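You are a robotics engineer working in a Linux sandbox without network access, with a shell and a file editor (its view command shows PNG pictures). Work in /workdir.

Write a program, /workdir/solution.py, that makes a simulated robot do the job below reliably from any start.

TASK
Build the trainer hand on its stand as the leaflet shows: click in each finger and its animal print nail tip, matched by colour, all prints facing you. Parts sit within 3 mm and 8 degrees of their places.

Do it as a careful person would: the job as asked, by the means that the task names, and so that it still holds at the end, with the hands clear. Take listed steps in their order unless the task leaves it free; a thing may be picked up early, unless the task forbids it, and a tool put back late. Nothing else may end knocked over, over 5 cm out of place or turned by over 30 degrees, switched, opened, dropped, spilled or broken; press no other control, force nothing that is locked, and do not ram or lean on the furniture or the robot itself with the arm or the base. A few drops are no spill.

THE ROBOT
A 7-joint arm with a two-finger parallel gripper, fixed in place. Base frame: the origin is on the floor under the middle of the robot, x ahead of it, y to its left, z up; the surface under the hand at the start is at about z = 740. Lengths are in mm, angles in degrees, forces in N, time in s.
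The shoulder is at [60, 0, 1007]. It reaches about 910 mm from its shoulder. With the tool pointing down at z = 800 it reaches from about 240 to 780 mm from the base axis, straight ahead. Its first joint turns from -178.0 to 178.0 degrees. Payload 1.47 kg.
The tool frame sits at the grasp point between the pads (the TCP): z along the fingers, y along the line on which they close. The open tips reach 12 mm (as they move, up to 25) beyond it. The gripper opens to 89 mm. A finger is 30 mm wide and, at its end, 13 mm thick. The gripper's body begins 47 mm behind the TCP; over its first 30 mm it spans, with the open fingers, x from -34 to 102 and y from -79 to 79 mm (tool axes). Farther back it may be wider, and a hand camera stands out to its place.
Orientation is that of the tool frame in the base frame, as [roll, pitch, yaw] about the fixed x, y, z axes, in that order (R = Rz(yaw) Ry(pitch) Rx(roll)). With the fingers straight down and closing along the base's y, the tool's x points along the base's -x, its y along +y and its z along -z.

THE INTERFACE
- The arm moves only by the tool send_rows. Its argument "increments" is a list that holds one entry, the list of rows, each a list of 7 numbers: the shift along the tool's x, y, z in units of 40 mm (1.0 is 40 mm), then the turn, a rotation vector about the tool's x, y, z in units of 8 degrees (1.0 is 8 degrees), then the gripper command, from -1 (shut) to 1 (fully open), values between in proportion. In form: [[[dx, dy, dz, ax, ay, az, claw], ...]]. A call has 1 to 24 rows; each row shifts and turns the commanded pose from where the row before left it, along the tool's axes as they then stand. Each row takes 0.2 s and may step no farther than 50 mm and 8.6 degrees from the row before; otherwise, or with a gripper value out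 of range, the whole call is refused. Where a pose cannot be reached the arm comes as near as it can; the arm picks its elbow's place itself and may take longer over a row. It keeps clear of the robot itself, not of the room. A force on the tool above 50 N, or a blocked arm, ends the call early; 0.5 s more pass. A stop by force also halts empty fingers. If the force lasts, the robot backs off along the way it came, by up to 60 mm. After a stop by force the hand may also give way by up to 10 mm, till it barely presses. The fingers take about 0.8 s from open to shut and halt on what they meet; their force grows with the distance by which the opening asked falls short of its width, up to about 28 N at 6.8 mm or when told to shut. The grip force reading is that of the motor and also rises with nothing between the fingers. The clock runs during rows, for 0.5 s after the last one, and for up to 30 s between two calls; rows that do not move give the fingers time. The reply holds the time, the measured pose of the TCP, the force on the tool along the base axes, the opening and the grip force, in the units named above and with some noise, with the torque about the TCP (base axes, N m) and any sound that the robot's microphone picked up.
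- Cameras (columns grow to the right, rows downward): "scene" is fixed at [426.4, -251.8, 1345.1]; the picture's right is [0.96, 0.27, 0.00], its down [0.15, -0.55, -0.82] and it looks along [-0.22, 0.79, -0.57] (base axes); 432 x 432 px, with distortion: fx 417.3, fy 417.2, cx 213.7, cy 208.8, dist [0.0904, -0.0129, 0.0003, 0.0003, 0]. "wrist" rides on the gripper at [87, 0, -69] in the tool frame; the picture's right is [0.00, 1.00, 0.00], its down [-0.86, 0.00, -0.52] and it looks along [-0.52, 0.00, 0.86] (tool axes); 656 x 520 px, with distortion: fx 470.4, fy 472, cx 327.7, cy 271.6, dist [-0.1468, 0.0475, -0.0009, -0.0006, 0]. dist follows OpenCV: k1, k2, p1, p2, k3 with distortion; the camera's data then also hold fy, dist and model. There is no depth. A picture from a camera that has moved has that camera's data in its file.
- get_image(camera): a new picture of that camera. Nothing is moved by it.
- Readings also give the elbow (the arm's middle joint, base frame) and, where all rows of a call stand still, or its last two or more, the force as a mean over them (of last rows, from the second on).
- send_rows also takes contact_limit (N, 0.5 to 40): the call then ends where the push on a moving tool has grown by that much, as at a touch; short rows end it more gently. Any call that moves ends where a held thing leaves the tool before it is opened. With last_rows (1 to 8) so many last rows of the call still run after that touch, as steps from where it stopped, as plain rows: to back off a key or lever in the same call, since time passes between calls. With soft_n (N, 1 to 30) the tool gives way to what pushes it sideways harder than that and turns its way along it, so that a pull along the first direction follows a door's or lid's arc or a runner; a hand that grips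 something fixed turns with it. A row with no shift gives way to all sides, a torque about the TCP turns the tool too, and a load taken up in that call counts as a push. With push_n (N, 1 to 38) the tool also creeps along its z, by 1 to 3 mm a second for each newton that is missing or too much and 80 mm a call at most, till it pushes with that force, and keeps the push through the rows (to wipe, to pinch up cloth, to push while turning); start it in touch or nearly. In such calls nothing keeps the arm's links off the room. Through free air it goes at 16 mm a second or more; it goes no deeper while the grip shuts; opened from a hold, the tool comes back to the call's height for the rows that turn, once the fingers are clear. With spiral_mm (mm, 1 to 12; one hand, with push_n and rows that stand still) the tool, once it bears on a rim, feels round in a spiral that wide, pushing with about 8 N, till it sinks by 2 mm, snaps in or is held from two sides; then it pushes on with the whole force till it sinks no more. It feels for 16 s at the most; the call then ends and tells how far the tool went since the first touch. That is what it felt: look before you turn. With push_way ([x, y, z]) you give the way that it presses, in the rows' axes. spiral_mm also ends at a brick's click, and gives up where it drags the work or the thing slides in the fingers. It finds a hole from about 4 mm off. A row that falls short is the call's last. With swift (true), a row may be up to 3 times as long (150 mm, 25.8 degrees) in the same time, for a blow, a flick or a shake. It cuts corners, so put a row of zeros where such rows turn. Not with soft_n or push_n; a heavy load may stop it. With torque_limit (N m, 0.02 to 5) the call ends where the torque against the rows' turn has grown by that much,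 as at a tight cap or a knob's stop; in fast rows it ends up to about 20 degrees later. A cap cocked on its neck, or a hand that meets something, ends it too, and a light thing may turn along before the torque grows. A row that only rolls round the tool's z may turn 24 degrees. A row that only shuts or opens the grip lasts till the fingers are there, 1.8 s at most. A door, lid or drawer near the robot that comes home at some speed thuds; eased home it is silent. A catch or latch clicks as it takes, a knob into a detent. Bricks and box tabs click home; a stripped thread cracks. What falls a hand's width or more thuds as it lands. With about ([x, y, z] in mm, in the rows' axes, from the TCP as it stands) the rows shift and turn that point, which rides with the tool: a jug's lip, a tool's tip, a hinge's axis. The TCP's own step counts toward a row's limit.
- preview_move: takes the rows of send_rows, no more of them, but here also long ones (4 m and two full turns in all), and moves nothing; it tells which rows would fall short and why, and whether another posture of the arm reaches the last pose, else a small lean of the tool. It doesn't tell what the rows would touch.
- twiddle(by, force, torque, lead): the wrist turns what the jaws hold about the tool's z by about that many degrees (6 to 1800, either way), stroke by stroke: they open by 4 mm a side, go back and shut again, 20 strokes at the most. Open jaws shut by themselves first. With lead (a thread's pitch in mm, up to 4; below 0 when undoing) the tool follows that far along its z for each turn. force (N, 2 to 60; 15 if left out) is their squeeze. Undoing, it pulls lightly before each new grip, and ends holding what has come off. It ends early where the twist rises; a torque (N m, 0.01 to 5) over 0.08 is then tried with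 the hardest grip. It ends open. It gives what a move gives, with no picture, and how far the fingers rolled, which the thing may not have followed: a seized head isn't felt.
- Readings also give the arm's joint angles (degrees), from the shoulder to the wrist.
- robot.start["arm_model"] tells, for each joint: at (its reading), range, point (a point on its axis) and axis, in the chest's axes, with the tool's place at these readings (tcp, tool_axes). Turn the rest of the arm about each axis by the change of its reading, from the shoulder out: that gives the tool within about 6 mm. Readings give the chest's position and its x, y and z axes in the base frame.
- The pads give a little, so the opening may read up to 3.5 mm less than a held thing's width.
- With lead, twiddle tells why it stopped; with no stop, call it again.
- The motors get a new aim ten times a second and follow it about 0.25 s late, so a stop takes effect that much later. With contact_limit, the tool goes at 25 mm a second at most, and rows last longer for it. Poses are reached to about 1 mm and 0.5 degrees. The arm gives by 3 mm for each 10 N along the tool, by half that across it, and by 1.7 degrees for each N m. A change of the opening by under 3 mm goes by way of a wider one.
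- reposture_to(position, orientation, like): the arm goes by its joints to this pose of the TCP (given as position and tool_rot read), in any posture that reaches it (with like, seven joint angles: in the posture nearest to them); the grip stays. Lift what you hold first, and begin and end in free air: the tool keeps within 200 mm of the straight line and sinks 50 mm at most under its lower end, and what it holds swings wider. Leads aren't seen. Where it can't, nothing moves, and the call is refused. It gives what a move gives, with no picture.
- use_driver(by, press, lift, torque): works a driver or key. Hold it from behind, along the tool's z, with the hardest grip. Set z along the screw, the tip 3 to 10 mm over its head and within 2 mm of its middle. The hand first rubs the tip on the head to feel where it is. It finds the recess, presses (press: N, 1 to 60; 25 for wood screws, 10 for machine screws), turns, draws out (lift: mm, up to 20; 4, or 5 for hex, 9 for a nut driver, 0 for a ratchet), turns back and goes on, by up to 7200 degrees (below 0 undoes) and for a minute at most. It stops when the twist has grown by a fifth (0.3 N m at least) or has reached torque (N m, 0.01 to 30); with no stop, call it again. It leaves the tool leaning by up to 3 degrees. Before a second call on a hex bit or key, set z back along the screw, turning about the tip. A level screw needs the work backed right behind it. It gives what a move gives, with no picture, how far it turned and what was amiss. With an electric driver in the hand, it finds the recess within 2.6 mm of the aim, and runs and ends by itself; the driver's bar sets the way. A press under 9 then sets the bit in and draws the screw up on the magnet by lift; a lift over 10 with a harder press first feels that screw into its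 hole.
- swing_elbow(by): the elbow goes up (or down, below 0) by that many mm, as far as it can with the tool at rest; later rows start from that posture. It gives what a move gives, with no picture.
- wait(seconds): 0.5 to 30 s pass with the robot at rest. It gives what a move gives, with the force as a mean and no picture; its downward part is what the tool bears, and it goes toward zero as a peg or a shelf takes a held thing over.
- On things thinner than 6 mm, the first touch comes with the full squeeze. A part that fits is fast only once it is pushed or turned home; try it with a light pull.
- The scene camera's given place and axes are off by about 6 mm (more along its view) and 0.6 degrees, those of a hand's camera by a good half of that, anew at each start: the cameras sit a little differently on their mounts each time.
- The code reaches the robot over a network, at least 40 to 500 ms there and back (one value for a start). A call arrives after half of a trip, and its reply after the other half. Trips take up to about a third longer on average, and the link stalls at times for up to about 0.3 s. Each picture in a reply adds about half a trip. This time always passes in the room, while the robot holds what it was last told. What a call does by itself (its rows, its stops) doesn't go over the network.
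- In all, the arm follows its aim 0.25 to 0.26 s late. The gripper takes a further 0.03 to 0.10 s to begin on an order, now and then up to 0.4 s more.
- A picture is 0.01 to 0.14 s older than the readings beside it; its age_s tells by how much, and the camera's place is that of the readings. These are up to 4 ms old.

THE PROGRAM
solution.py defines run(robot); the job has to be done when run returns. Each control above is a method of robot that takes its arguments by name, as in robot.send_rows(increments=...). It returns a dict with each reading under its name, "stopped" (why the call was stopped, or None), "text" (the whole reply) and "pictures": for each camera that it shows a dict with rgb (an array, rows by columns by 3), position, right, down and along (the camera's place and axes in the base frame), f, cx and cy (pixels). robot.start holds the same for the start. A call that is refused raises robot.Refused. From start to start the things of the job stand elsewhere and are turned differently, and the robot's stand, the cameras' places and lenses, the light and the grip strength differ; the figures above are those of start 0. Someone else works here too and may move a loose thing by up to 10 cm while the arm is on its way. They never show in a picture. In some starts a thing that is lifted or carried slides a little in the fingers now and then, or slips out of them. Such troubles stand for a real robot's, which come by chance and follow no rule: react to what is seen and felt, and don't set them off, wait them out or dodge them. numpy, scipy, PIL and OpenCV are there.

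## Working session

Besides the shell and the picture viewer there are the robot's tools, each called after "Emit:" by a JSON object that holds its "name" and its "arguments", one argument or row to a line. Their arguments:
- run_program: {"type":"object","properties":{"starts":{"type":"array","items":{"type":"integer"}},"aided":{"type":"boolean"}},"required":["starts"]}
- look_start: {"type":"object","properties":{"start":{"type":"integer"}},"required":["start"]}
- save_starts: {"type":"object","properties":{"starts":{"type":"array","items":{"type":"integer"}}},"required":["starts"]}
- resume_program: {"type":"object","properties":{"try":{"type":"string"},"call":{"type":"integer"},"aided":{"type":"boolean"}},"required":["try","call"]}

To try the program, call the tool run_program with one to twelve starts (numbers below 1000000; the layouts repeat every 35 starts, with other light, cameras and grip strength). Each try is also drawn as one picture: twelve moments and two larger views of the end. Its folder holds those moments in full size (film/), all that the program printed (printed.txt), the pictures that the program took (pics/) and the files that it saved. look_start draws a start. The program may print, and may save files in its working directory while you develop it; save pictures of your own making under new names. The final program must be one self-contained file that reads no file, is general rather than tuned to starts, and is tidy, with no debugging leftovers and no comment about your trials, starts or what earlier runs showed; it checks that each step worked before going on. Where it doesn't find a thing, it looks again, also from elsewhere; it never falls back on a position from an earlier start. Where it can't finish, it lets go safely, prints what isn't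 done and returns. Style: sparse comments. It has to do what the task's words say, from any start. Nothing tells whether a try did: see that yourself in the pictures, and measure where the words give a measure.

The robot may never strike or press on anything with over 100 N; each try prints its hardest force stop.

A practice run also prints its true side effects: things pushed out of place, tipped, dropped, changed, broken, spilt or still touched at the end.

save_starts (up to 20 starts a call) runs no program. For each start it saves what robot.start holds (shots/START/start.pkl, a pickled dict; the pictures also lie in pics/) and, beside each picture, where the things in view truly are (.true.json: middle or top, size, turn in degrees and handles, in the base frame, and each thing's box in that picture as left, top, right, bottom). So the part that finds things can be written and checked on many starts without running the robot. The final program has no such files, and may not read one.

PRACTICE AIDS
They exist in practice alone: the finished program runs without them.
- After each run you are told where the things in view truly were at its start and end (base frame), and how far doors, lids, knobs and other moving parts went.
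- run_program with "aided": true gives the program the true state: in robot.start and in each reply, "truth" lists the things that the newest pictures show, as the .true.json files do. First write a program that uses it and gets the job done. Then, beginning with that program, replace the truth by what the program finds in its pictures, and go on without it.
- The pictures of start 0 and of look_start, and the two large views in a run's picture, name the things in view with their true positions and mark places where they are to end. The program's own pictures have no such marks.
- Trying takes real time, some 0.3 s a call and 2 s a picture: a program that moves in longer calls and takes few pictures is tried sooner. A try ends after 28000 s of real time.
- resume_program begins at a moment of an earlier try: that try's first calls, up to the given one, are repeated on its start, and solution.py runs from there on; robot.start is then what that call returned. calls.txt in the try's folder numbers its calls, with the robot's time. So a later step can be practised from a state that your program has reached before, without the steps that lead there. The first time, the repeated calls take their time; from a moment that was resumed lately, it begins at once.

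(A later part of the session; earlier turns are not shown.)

```bash
cd /workdir/dev/src; cat a_geometry.py b_models.py d_arm.py
```

```text
"""Builds the trainer hand: palm onto the stand, five fingers, five nail tips.

Part frames: x runs from the thumb to the little finger, the prints face -y, z is up.
"""
from collections import Counter
from contextlib import suppress
from functools import cached_property
from itertools import product

import cv2
import numpy as np
from numpy.linalg import inv, norm
from scipy.spatial import cKDTree
from scipy.spatial.transform import Rotation

TABLE = 740.0
X, Y, UP = np.eye(3)


class Trouble(Exception):
    """A step that could not be done."""


# ---------------------------------------------------------------- geometry

def unit(v):
    return v / (norm(v, axis=-1, keepdims=True) + 1e-12)


def pose(p=(0, 0, 0), R=np.eye(3)):
    T = np.eye(4)
    T[:3, :3], T[:3, 3] = R, p
    return T


def turn(axis, degrees):
    return cv2.Rodrigues(np.radians(degrees) * np.asarray(axis, float))[0]


def turn_of(R):
    return Rotation.from_matrix(R[:3, :3]).as_rotvec(degrees=True)


def twist(x):
    return pose(x[:3], turn(x[3:], 1))


def untwist(T):
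    return np.r_[T[:3, 3], turn_of(T)]


def apply(T, points):
    return np.asarray(points) @ T[:3, :3].T + T[:3, 3]


def shifted(T, by):
    return pose(T[:3, 3] + by, T[:3, :3])


def upright(p, yaw):
    return pose(p, turn(UP, yaw))


def heading(degrees):
    return turn(UP, degrees)[:, 0]


def bearing(v):
    return float(np.degrees(np.arctan2(v[1], v[0])))


def wrap(degrees):
    return (degrees + 180) % 360 - 180


def angle(A, B):
    return norm(turn_of(A[:3, :3].T @ B[:3, :3]))


def distance(A, B):
    return norm(A[:3, 3] - B[:3, 3])


def between(A, B, step=40, turn_step=8):
    shift, spin = B[:3, 3] - A[:3, 3], turn_of(A[:3, :3].T @ B[:3, :3])
    n = int(max(norm(shift) / step, norm(spin) / turn_step) - 1e-6) + 1
    return [pose(A[:3, 3] + shift * t, A[:3, :3] @ turn(spin, t)) for t in np.arange(1, n + 1) / n]


def box_cloud(low, high, step):
    axes = [np.linspace(a, b, int((b - a) / step) + 2) for a, b in zip(low, high)]
    grid = np.stack(np.meshgrid(*axes), -1).reshape(-1, 3)
    return grid[(np.isclose(grid, low) | np.isclose(grid, high)).any(1)]


# ---------------------------------------------------------------- the kit's shapes

YELLOW, WHITE, ORANGE, GREEN, PINK, SKIN, GREY, DARK, HOLE, HAND, TOP, OTHER, UNKNOWN = range(13)
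FINGER_NAMES = ["thumb", "index finger", "middle finger", "ring finger", "little finger"]
PRINT_NAMES = ["leopard", "zebra", "tiger", "snake", "cheetah"]

STAND_TOP, STAND_PEG = 18.0, 43.0
SOCKETS = np.array([[-62.4, 0, 83.7], [-33.2, 0, 121], [-11, 0, 124], [11.2, 0, 121], [33.4, 0, 118]])
SOCKET_RADII = [11.6, 10.6, 10.5, 10.3, 9.9]
# height, middle, half width and half thickness
PALM_BODY = [(0, 0, 29.5, 21.5), (10, -0.5, 27.8, 20.5), (20, -1.5, 29.1, 19.8), (30, -3, 30.9, 19.3),
             (40, -2.2, 35.2, 18.7), (55, -0.7, 40.3, 17.7), (70, 0, 43.4, 16), (85, 0, 44.9, 13.9),
             (104, 0, 44.6, 9.1)]

FINGER_PEG, BAND, DOME, LEDGE, NAIL_BED, SLOT_Y = 13.0, 6.1, 9.2, 17.6, -2.7, -4.2
FINGER_LENGTHS = [50.5, 65.6, 73.3, 67.2, 50.7]
BAND_RADII = [11.3, 10.1, 10.2, 10.0, 9.4]
# middle line and radius at equal steps from the band to the dome
FINGER_BENDS = [[-1.2, -3.4, -5.5, -7.7, -9.1, -9.4, -9.4, -9.4, -9.4],
                [-0.2, -1.5, -2.4, -3.6, -4.4, -4.7, -4.7, -4.7, -4.7],
                [0.0, -0.2, -0.5, -0.6, -0.8, -0.9, -0.9, -0.9, -0.9],
                [0.3, 0.6, 1.0, 1.4, 1.7, 1.9, 1.9, 1.9, 1.9],
                [1.4, 2.8, 4.4, 6.2, 7.3, 7.5, 7.5, 7.5, 7.5]]
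FINGER_RADII = [[11.1, 11.0, 11.3, 10.7, 9.6, 9.0, 8.9, 8.7, 8.5],
                [10.2, 9.7, 10.3, 9.9, 9.2, 8.9, 8.8, 8.6, 8.1],
                [10.2, 10.0, 10.3, 9.9, 9.2, 9.0, 8.8, 8.6, 8.1],
                [9.7, 9.6, 10.0, 9.5, 8.9, 8.9, 8.7, 8.6, 8.1],
                [9.2, 9.7, 9.8, 9.1, 9.1, 8.9, 8.8, 8.6, 8.3]]

NAIL_LENGTH, NAIL_TAB = 29.1, 7.0
NAIL_WIDTHS = [(0, 6.1), (2.9, 6.7), (7.3, 6.9), (13.1, 6.9), (18.1, 6.8), (22.2, 6.3), (25.4, 5.0),
               (27.7, 3.2), (28.8, 1.5), (NAIL_LENGTH, 0.5)]
HOLDER_TOP = 20.0
FINGER_HOLDER, TIP_HOLDER = (112, 24), (85.3, 20)
FINGER_PITCH, TIP_PITCH = 44.5, 35.5


class Mesh:
    """Triangles with a material each; 'plain' ones hide things but give no edges to match."""

    def __init__(self):
        self.V, self.F = np.zeros((0, 3)), np.zeros((0, 3), int)
        self.material, self.plain = np.zeros(0, int), np.zeros(0, bool)

    def loft(self, rings, material, plain=False):
        k, n = np.shape(rings)[:2]
        row = len(self.V) + np.arange(k - 1)[:, None] * n
        a, b = row + np.arange(n), row + (np.arange(n) + 1) % n
        faces = np.stack([np.stack([a, b, b + n], -1), np.stack([a, b + n, a + n], -1)], 2)
        self.V = np.vstack([self.V, np.reshape(rings, (-1, 3))])
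        self.F = np.vstack([self.F, faces.reshape(-1, 3)])
        self.material = np.r_[self.material, np.repeat(np.broadcast_to(material, k - 1), 2 * n)]
        self.plain = np.r_[self.plain, np.repeat(np.broadcast_to(plain, k - 1), 2 * n)]
        return self

    def block(self, x, y, a, b, low, high, material, plain=False):
        sizes = [(low, 0), (low, 1), (high, 1), (high, 0)]
        return self.loft([oblong(x, y, z, a * s, b * s, 4) for z, s in sizes], material, plain)

    def done(self, crease=40):
        _, first, index = np.unique(np.round(self.V, 4) + 0.0, axis=0, return_index=True, return_inverse=True)
        F = first[index.ravel()][self.F]
        N = np.cross(self.V[F[:, 1]] - self.V[F[:, 0]], self.V[F[:, 2]] - self.V[F[:, 0]])
        real = norm(N, axis=1) > 1e-7
        self.F, self.material, self.plain = F[real], self.material[real], self.plain[real]
        self.N, self.area = unit(N[real]), norm(N[real], axis=1) / 2
        edges = np.sort(np.stack([self.F, np.roll(self.F, -1, 1)], -1).reshape(-1, 2), 1)
        order = np.lexsort(edges.T)
        edges, face = edges[order], order // 3
        pair = np.flatnonzero((edges[1:] == edges[:-1]).all(1))
        pair = pair[~self.plain[face[pair]] & ~self.plain[face[pair + 1]]]
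        self.edges, self.sides = edges[pair], np.stack([face[pair], face[pair + 1]], 1)
        a, b = self.sides.T
        bent = (self.N[a] * self.N[b]).sum(1) < np.cos(np.radians(crease))
        self.sharp = bent | (self.material[a] != self.material[b])
        self.middle = (self.V.min(0) + self.V.max(0)) / 2
        self.radius = norm(self.V - self.middle, axis=1).max()
        return self

    def samples(self, n):
        """Points spread over the surface, and their faces."""
        total = np.cumsum(self.area)
        face = np.searchsorted(total, (np.arange(n) + 0.5) / n * total[-1])
        weights = np.random.default_rng(0).dirichlet(np.ones(3), n)
        return (self.V[self.F[face]] * weights[..., None]).sum(1), face

    def facing(self, eye):
        return ((eye - self.V[self.F[:, 0]]) * self.N).sum(1) > 0

    def cast(self, to_camera, rays):
        """The first face that each ray (x/z, y/z) meets, and its depth."""
        face, depth = np.full(len(rays), -1), np.full(len(rays), np.inf)
        V = apply(to_camera, self.V)
        f = np.flatnonzero(self.facing(inv(to_camera)[:3, 3]) & (V[self.F, 2].min(1) > 5))
        if not len(f):
            return face, depth
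        z = V[self.F[f], 2]
        corners = V[self.F[f], :2] / z[..., None]
        low, high = corners.min(1), corners.max(1)
        near = np.flatnonzero(((rays >= low.min(0)) & (rays <= high.max(0))).all(1))
        x, y = rays[near, :1], rays[near, 1:]
        i, j = np.nonzero((x >= low[:, 0]) & (x <= high[:, 0]) & (y >= low[:, 1]) & (y <= high[:, 1]))
        i = near[i]
        d = corners[j] - rays[i, None]
        a, b = np.roll(d, -1, 1), np.roll(d, -2, 1)
        w = a[..., 0] * b[..., 1] - a[..., 1] * b[..., 0]
        w = w / (w.sum(1, keepdims=True) + 1e-30)
        inside = (w >= -1e-9).all(1) & (w.sum(1) > 0.5)
        i, j = i[inside], j[inside]
        hit = 1 / (w[inside] / z[j]).sum(1)
        order = np.argsort(-hit)
        face[i[order]], depth[i[order]] = f[j[order]], hit[order]
        return face, depth


def oval(x, y, z, a, b, n=32, power=1.0):
    t = (np.arange(n) + 0.5) * 2 * np.pi / n
    c, s = np.cos(t), np.sin(t)
    return np.stack([x + a * np.sign(c) * abs(c) ** power, y + b * np.sign(s) * abs(s) ** power, np.full(n, z)], 1)


def circle(x, z, r, n=32):
    return oval(x, 0, z, r, r, n)


def oblong(x, y, z, a, b, n=32):
    return oval(x, y, z, a, b, n, 0)


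def stand_mesh():
    disc = [circle(0, z, r, 64) for z, r in ((0, 60), (STAND_TOP - 2, 60), (STAND_TOP, 58), (STAND_TOP, 0))]
    peg = [(STAND_TOP, 9.15, 5.4), (STAND_PEG - 2, 9.15, 5.4), (STAND_PEG, 6.85, 3.1), (STAND_PEG, 0, 0)]
    return Mesh().loft(disc, DARK).loft([oblong(0, 0, *ring, 4) for ring in peg], GREY).done(47)


def palm_mesh():
    body = [(0, 0, 0, 0)] + PALM_BODY + [(PALM_BODY[-1][0], 0, 0, 0)]
    mesh = Mesh().loft([oval(x, 0, z, a, b, power=0.77) for z, x, a, b in body], SKIN)
    slant = turn(Y, -52.7)
    mesh.loft([circle(0, 0, r) @ slant.T + [x, 0, z] for x, z, r in ((-28, 41.2, 16.5), (-62, 67.1, 12))], SKIN, True)
    for colour, ((x, _, z), r) in enumerate(zip(SOCKETS, SOCKET_RADII)):
        low = z - 21 if colour == YELLOW else 92
        rings = [circle(x, low, 0), circle(x, low, r), circle(x, z - 6.2, r), circle(x, z, r),
                 oblong(x, 0, z, 6.05, 4.75), oblong(x, 0, z - 1, 5.1, 3.8), oblong(x, 0, z - 2, 5.1, 3.8),
                 oblong(x, 0, z - 13, 5.1, 3.8), oblong(x, 0, z - 13, 0, 0)]
        mesh.loft(rings, [SKIN, SKIN, colour, SKIN, SKIN, HOLE, HOLE, HOLE], [False] * 6 + [True] * 2)
    return mesh.done()


def slot_of(colour):
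    return np.array([FINGER_BENDS[colour][-1], SLOT_Y, FINGER_LENGTHS[colour] - LEDGE])


def finger_mesh(colour):
    slot, top = slot_of(colour), FINGER_LENGTHS[colour] - DOME
    knots = np.linspace(BAND, top, 9)
    rings = [oblong(0, 0, z, a, b) for z, a, b in
             ((-FINGER_PEG, 0, 0), (-FINGER_PEG, 3.35, 2.25), (1.4 - FINGER_PEG, 4.5, 3.4), (0, 4.5, 3.4))]
    rings += [circle(0, z, BAND_RADII[colour]) for z in (0, BAND)]
    below = [(z, 1) for z in np.r_[knots[knots < slot[2] - 1], slot[2]]]
    above = [(z, 1) for z in (slot[2], (slot[2] + top) / 2)]
    above += [(top + DOME * np.sin(a), np.cos(a)) for a in np.linspace(0, np.pi / 2, 7)]
    for k, (z, scale) in enumerate(below + above):
        r = scale * np.interp(z, knots, FINGER_RADII[colour])
        rings.append(oval(np.interp(z, knots, FINGER_BENDS[colour]), 0, z, r, 0.98 * r))
        if k >= len(below):
            rings[-1][:, 1] = np.maximum(rings[-1][:, 1], NAIL_BED)
    materials = [GREY, GREY, GREY, SKIN, colour, colour] + [SKIN] * (len(rings) - 7)
    mouth = [oblong(slot[0], slot[1], slot[2] + 0.02, a, b, 4) for a, b in ((3.7, 1.25), (0, 0))]
    under = oblong(slot[0], slot[1], slot[2], 3.7, 1.25, 4)
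    return Mesh().loft(rings, materials).loft([under] + mouth, HOLE).done()


def nail_mesh(colour):
    rings = []
    for z, half in NAIL_WIDTHS:
        x = np.linspace(-half, half, 9)
        y = -1.94 + 3.07 * (x / 7) ** 2 + 0.2 * (z / NAIL_LENGTH) ** 2
        rings.append(np.c_[np.r_[x, x[::-1]], np.r_[y, y[::-1] + 0.9], np.full(18, z)])
    rings = [(rings[0] + rings[0][::-1]) / 2] + rings + [(rings[-1] + rings[-1][::-1]) / 2]
    return Mesh().loft(rings, colour).block(0, 0, 3.25, 1.0, -NAIL_TAB, 4, GREY).done(170)


def holder_mesh(size):
    return Mesh().block(0, 0, *size, 0, HOLDER_TOP, DARK).done()


class Thing:
    """A part with its pose T, in the base frame or, while it is held, in the tool frame; it rides on its base."""

    def __init__(self, name, mesh, colour=None, rolls=(), stands=True):
        self.name, self.mesh, self.colour = name, mesh, colour
        self.put(None)
        self.points = mesh.samples(int(np.clip(mesh.area.sum() / 10, 200, 2500)))[0]
        self.skin = np.vstack([mesh.V, mesh.samples(5000)[0]])
        self.main = np.bincount(mesh.material, mesh.area).argmax()
        self.rests = [np.eye(4)] * stands + [self.lying(roll) for roll in rolls]
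        self.probes = self.make_probes()

    def put(self, T, base=None, held=None):
        self.base, self.held, self.fast, self.views = base, held, False, []
        self.T = T

    @property
    def T(self):
        frame = self.base.T if self.base else np.eye(4)
        return None if frame is None or self.local is None else frame @ self.local

    @T.setter
    def T(self, T):
        self.local = inv(self.base.T) @ T if self.base else T

    @property
    def root(self):
        """The thing that this one is fast to, directly or through others, or else itself."""
        return self.base.root if self.fast else self

    def lying(self, roll):
        centre = self.points.mean(0)
        turns = [turn(X, pitch) @ turn(UP, roll) for pitch in range(70, 111)]
        R = min(turns, key=lambda R: ((centre - self.mesh.V) @ R[2]).max())
        return pose([0, 0, -(self.mesh.V @ R[2]).min()], R)

    def make_probes(self, n=150):
        """Points, normals and materials: of the body, of its coloured marks, and of a halo round it."""
        rng = np.random.default_rng(1)
        P, face = self.mesh.samples(8000)
        N, material, tree = self.mesh.N[face], self.mesh.material[face], cKDTree(P)
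        bare = tree.query(P + 8 * N)[0] > 6.5
        groups = [bare & (material == self.main), bare & (material < SKIN) & (material != self.main)]
        groups = [rng.permutation(np.flatnonzero(g))[:n] for g in groups if g.any()]
        out = unit(rng.normal(size=(5 * n, 3)))
        around = self.mesh.middle + 1.5 * (rng.permutation(P)[:5 * n] - self.mesh.middle) + self.mesh.radius * out
        away, nearest = tree.query(around)
        halo = np.flatnonzero(away > 0.3 * self.mesh.radius)
        out = unit(around - P[nearest])[halo]
        return [(P[g], N[g], material[g]) for g in groups] + [(P[nearest[halo]] + 3.5 * out, out, None)]

    @property
    def middle(self):
        return apply(self.T, self.mesh.middle)

    @property
    def cloud(self):
        return apply(self.T, self.points)

    @property
    def standing(self):
        return self.T[2, 2] > (0.994 if self.base else 0.9)

# ---------------------------------------------------------------- the arm

OPEN, REACH = 89.0, 722.0


def tip_reach(opening):
    """How far the jaws' tips lie beyond the TCP."""
    return np.sqrt(55 ** 2 - (opening / 2 - 9) ** 2) - 29.8


def hand_boxes(opening):
    """Middles and half sizes of boxes round the hand, in the tool frame; the first four are the jaws."""
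    y, z = max(opening, 0) / 2, tip_reach(opening)
    boxes = []
    for a, b in (([-15, y, z - 40], [15, y + 13, z]), ([-19, y, z - 50], [19, y + 24, z - 28]),
                 ([-19, 0, -75], [19, max(y + 35, 58), z - 45])):
        boxes += [(a, b), ([a[0], -b[1], a[2]], [b[0], -a[1], b[2]])]
    boxes += [([-33, -52, -80], [33, 52, -47]), ([-40, -56, -175], [40, 56, -80]), ([70, -18, -105], [110, 18, -62]),
              ([30, -10, -125], [80, 10, -85]), ([-58, -25, -125], [-30, 25, -76])]
    boxes = np.array(boxes, float)
    return boxes.mean(1), (boxes[:, 1] - boxes[:, 0]) / 2


def jaws_mesh(opening):
    """The jaws as they look: a pad on a plate, with a rib and a link behind it."""
    mesh, y, z = Mesh(), max(opening, 0) / 2 + 0.3, tip_reach(opening)
    for side in (-1, 1):
        mesh.block(0, side * (y + 1.1), 14.7, 1.1, z - 40, z - 1.0, HAND)
        mesh.block(0, side * (y + 4.8), 15.3, 2.6, z - 18, z - 1.45, HAND)
        mesh.block(0, side * (y + 5.6), 15.6, 3.5, z - 40, z - 17.9, HAND, True)
        mesh.block(0, side * (y + 12), 19, 12, z - 50, z - 38, HAND, True)
    return mesh.done(170)


def hand_heights(T, opening):
    """How far each of the hand's boxes is above the table."""
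    middle, half = hand_boxes(opening)
    return T[..., 2, :3] @ middle.T - abs(T[..., 2, :3]) @ half.T + T[..., 2, 3:] - TABLE


def hand_gap(T, opening, cloud, most=40):
    """The least distance of the hand from the cloud."""
    middle, half = hand_boxes(opening)
    P = (cloud - T[:3, 3]) @ T[:3, :3]
    P = P[(abs(P - [26, 0, -75]) < np.array([84, 80, 101]) + most).all(1)]
    for m, h in zip(middle, half):
        d = abs(P - m) - h
        most = norm(np.maximum(d[d.max(1) < most], 0), axis=1).min(initial=most)
    return most


class Kinematics:
    def __init__(self, start):
        model, chest, axes = start["arm_model"], np.array(start["chest position"]), np.array(start["chest axes"]).T
        self.at = np.radians(model["at"])
        self.low, self.high = np.radians(np.array(model["range"]) + [4, -4]).T
        self.low[3], self.high[3] = np.radians([30, 160])
        self.points, self.axes = np.array(model["point"]) @ axes.T + chest, unit(np.array(model["axis"]) @ axes.T)
        tool_axes = Rotation.from_matrix(axes @ np.array(model["tool_axes"]).T).as_matrix()
        self.tool = pose(axes @ model["tcp"] + chest, tool_axes)
        self.skew = np.cross(np.eye(3)[None], self.axes[:, None])
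        self.shoulder = self.points[1]

    def forward(self, q):
        """The tool's pose, and a point and the direction of each joint's axis."""
        d = (q - self.at)[:, None, None]
        M = np.tile(np.eye(4), (7, 1, 1))
        M[:, :3, :3] += np.sin(d) * self.skew + (1 - np.cos(d)) * self.skew @ self.skew
        M[:, :3, 3] = self.points - (M[:, :3, :3] @ self.points[..., None])[..., 0]
        for i in range(1, 7):
            M[i] = M[i - 1] @ M[i]
        R = M[:, :3, :3]
        return M[6] @ self.tool, (R @ self.points[..., None])[..., 0] + M[:, :3, 3], (R @ self.axes[..., None])[..., 0]

    def track(self, T, q, rounds=40, relax=4):
        """Joint angles near q that reach T, or None."""
        q = np.clip(q, self.low, self.high)
        for i in range(rounds):
            tool, points, axes = self.forward(q)
            error = np.r_[(T[:3, 3] - tool[:3, 3]) / 300, np.radians(turn_of(T[:3, :3] @ tool[:3, :3].T))]
            if error @ error < 1e-6 and i >= relax:
                return q
            J = np.vstack([np.cross(axes, tool[:3, 3] - points).T / 300, axes.T])
            pull = -q * [0, 0, 0.3, 0, 0.08, 0, 0] * (i < relax)
            for _ in range(2):
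                step = pull + J.T @ np.linalg.solve(J @ J.T + 2e-4 * np.eye(6), error - J @ pull)
                free = ~(((q <= self.low) & (step < 0)) | ((q >= self.high) & (step > 0)))
                if free.all():
                    break
                J, pull = J * free, pull * free
            q = np.clip(q + step * min(1, 0.5 / (abs(step).max() + 1e-9)), self.low, self.high)
        return None

    def wrist(self, T):
        return T[..., :3, 3] - 247 * T[..., :3, 2] - self.shoulder

    def postures(self, T):
        """Easy postures that reach T, the easiest first."""
        if norm(self.wrist(T)) > REACH:
            return []
        azimuth = bearing(self.wrist(T))
        roll = wrap(azimuth - bearing(T[:3, 0] * (1 - T[2, 2]) + T[:3, 2] * T[2, 0]))
        rolls = [roll] + [roll - np.sign(roll) * 360] * int(abs(roll) > 130)
        found = [self.track(T, np.radians([azimuth, 23, 0, 97, 0, 52, r])) for r in rolls]
        return sorted((q for q in found if q is not None and self.strain(q) < 3), key=self.strain)

    @staticmethod
    def strain(q):
        d = np.degrees(q)
        over = np.maximum([(abs(d[6]) - 150) / 30, (55 - d[3]) / 16, (d[3] - 145) / 15], 0)
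        return (d[2] / 50) ** 2 + (d[4] / 70) ** 2 + over @ over

    def stages(self, a, b):
        """Postures on the way from a to b, between which the tool strays little from a straight line."""
        P = np.array([self.forward(q)[0][:3, 3] for q in np.linspace(a, b, 9)])
        if norm(P - np.linspace(P[0], P[-1], 9), axis=1).max() < 130 and P[:, 2].min() > P[[0, -1], 2].min() - 30:
            return [b]
        return self.stages(a, (a + b) / 2) + self.stages((a + b) / 2, b)

    def drawn_in(self, T):
        """T, shifted towards or away from the shoulder until it is well within reach."""
        d = self.wrist(T)
        r = np.hypot(*d[:2])
        near, far = np.sqrt(max(340 ** 2 - d[2] ** 2, 200 ** 2)), np.sqrt(max(680 ** 2 - d[2] ** 2, 200 ** 2))
        return shifted(T, np.r_[d[:2], 0] / r * (np.clip(r, near, far) - r))

    def links_gap(self, q, cloud):
        """The least distance of the forearm and the wrist from the table and from the cloud."""
        T, points, axes = self.forward(q)
        top, gap = T[:3, 3] - 247 * T[:3, 2], 100
        for a, b, r in ((points[5] - 330 * axes[4], points[5], 75), (points[5], top, 62),
                        (top, T[:3, 3] - 175 * T[:3, 2], 52)):
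            P = cloud[cloud[:, 2] > min(a[2], b[2]) - r - 40] - a
            t = np.clip(P @ (b - a) / ((b - a) @ (b - a)), 0, 1)
            gap = min(gap, min(a[2], b[2]) - r - TABLE, norm(P - t[:, None] * (b - a), axis=1).min(initial=200) - r)
        return gap


class Arm:
    def __init__(self, robot):
        self.robot, self.kin, self.mount = robot, Kinematics(robot.start), np.eye(4)
        self.heard = ""
        self.read(robot.start)
        self.take_aim()
        self.width, self.tint = OPEN, np.zeros(3)

    def read(self, reply):
        self.reply, self.opening, self.q = reply, reply["opening"], np.radians(reply["joint angles"])
        self.T = pose(reply["position"], Rotation.from_euler("xyz", reply["tool_rot"], degrees=True).as_matrix())
        self.force = np.array(reply.get("mean force", reply["force"]))
        self.heard += reply.get("heard") or ""
        return reply

    def take_aim(self):
        self.aim = self.T.copy()

    def bumped(self):
        return "blocked" in (self.reply["stopped"] or "") or any("leant on" in key for key in self.reply)

    def follow(self, path, **options):
        """Runs through the poses; False if the call was stopped or fell short."""
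        for i in range(0, len(path), 24):
            rows = []
            for T in path[i:i + 24]:
                step = untwist(inv(self.aim) @ T) / [40, 40, 40, 8, 8, 8]
                rows.append(step.tolist() + [float(np.clip(2 * self.width / OPEN - 1, -1, 1))])
                self.aim = T
            reply = self.read(self.robot.send_rows(increments=[rows], **options))
            if self.bumped():
                raise Trouble("the arm touched something")
            if reply["stopped"] or any(key.startswith("out of reach") for key in reply):
                self.take_aim()
                return False
        if {"push_n", "soft_n"} & set(options):
            self.take_aim()
        return True

    def line(self, T, step=40, rest=0, **options):
        return self.follow(between(self.aim, T, step) + [T] * rest, **options)

    def settle(self, T, within=0.7, tries=4):
        """Goes to a near pose and corrects what the readings show."""
        self.line(T, 8, rest=1)
        for _ in range(tries):
            if distance(self.T, T) < within and angle(self.T, T) < 0.5:
                break
            self.aim = self.aim @ twist(0.7 * untwist(inv(self.aim) @ self.T))
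            self.line(T, 8, rest=1)

    def stay(self, rows, **options):
        return self.follow([self.aim] * rows, **options)

    def grip(self, width, rows=1):
        self.width = width
        self.stay(rows)

    def swing(self, T, q):
        turned = Rotation.from_matrix(T[:3, :3]).as_euler("xyz", degrees=True).tolist()
        self.read(self.robot.reposture_to(position=T[:3, 3].tolist(), orientation=turned, like=np.degrees(q).tolist()))
        if self.reply["stopped"] or distance(self.T, T) > 3:
            self.take_aim()
            return False
        self.aim = T
        return True

    def gap(self, T, q, cloud, load):
        opening = self.opening if load else self.width
        gap = min(hand_gap(T, opening, cloud), hand_heights(T, opening).min(), self.kin.links_gap(q, cloud))
        if load is not None:
            P = load.cloud[::4] @ T[:3, :3].T + T[:3, 3]
            near = cloud[norm(cloud - P.mean(0), axis=1) < load.mesh.radius + 50]
            gap = min(gap, P[:, 2].min() - TABLE, cKDTree(near).query(P)[0].min() - 2 if len(near) else 50)
        return gap

    def route(self, goal, cloud, load, least_lift=0):
        """Legs to the goal that keep clear of the cloud: (pose, None) is straight, (pose, q) is by the joints."""
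        kin, start = self.kin, self.aim
        ends = kin.postures(goal)
        if not ends:
            return None
        first, last = self.gap(start, self.q, cloud, load), self.gap(goal, ends[0], cloud, load)

        def clear(T, q, margin):
            need = min(margin, first + 0.2 * distance(T, start), last + 0.2 * distance(T, goal)) - 3
            return self.gap(T, q, cloud, load) >= need

        def straight(A, B, q):
            margin = 20 if angle(A, B) > 1 or abs(A[2, 3] - B[2, 3]) < 0.9 * distance(A, B) else 7
            for T in between(A, B, 20):
                q = kin.track(T, q, 12, 1)
                if q is None or not clear(T, q, margin):
                    return None
            return q

        def by_joints(q, end, raised):
            stops = [q, *(np.maximum(s - np.radians(up) * np.eye(7)[1], kin.low) for s, up in zip((q, end), raised) if up), end]
            for a, b in zip(stops, stops[1:]):
                if not all(clear(kin.forward(s)[0], s, 35) for s in np.linspace(a, b, int(abs(b - a).max() / 0.06) + 2)[1:]):
                    return []
            return [s for a, b in zip(stops, stops[1:]) for s in kin.stages(a, b)]

        low, lifts = min(start[2, 3], goal[2, 3]) + least_lift, (0, 30, 60, 100, 150, 200, 260, 320)
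        for raised, lift in product(((0, 0), (0, 12), (12, 12), (0, 25), (25, 25)), lifts):
            A, B = [kin.drawn_in(shifted(T, UP * (low + lift - T[2, 3]))) if low + lift > T[2, 3] + 1 else T
                    for T in (start, goal)]
            q = straight(start, A, self.q)
            if q is None:
                continue
            before, after = [(A, None)] * (A is not start), [(goal, None)] * (B is not goal)
            if angle(A, B) < 50 and not any(raised):
                end = straight(A, B, q)
                end = None if end is None else straight(B, goal, end)
                if end is not None and kin.strain(end) < kin.strain(ends[0]) + 0.4:
                    return before + [(B, None)] + after
            for end in ends:
                above = kin.track(B, end)
                stops = above is not None and straight(B, goal, above) is not None and by_joints(q, above, raised)
                if stops:
                    return before + [(kin.forward(s)[0], s) for s in stops[:-1]] + [(B, above)] + after
        return None

    def travel(self, goal, cloud, load):
        """Goes to the goal; where the robot declines a swing, a higher way is tried."""
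        for least_lift in (0, 80, 160, 260):
            legs = self.route(goal, cloud, load, least_lift)
            with suppress(self.robot.Refused):
                return legs is not None and self.take_legs(legs, load)
        return False

    def take_legs(self, legs, load):
        path = []
        for T, q in legs:
            if q is None:
                path += between(path[-1] if path else self.aim, T, 30 if load else 45)
                continue
            if (path and not self.follow(path)) or not self.swing(T, q):
                return False
            path = []
        return self.follow(path + [legs[-1][0]] * 2)

    def picture(self):
        return View(self.robot.get_image(camera="wrist")["pictures"]["wrist"], self.opening, self.mount, self.tint)
```

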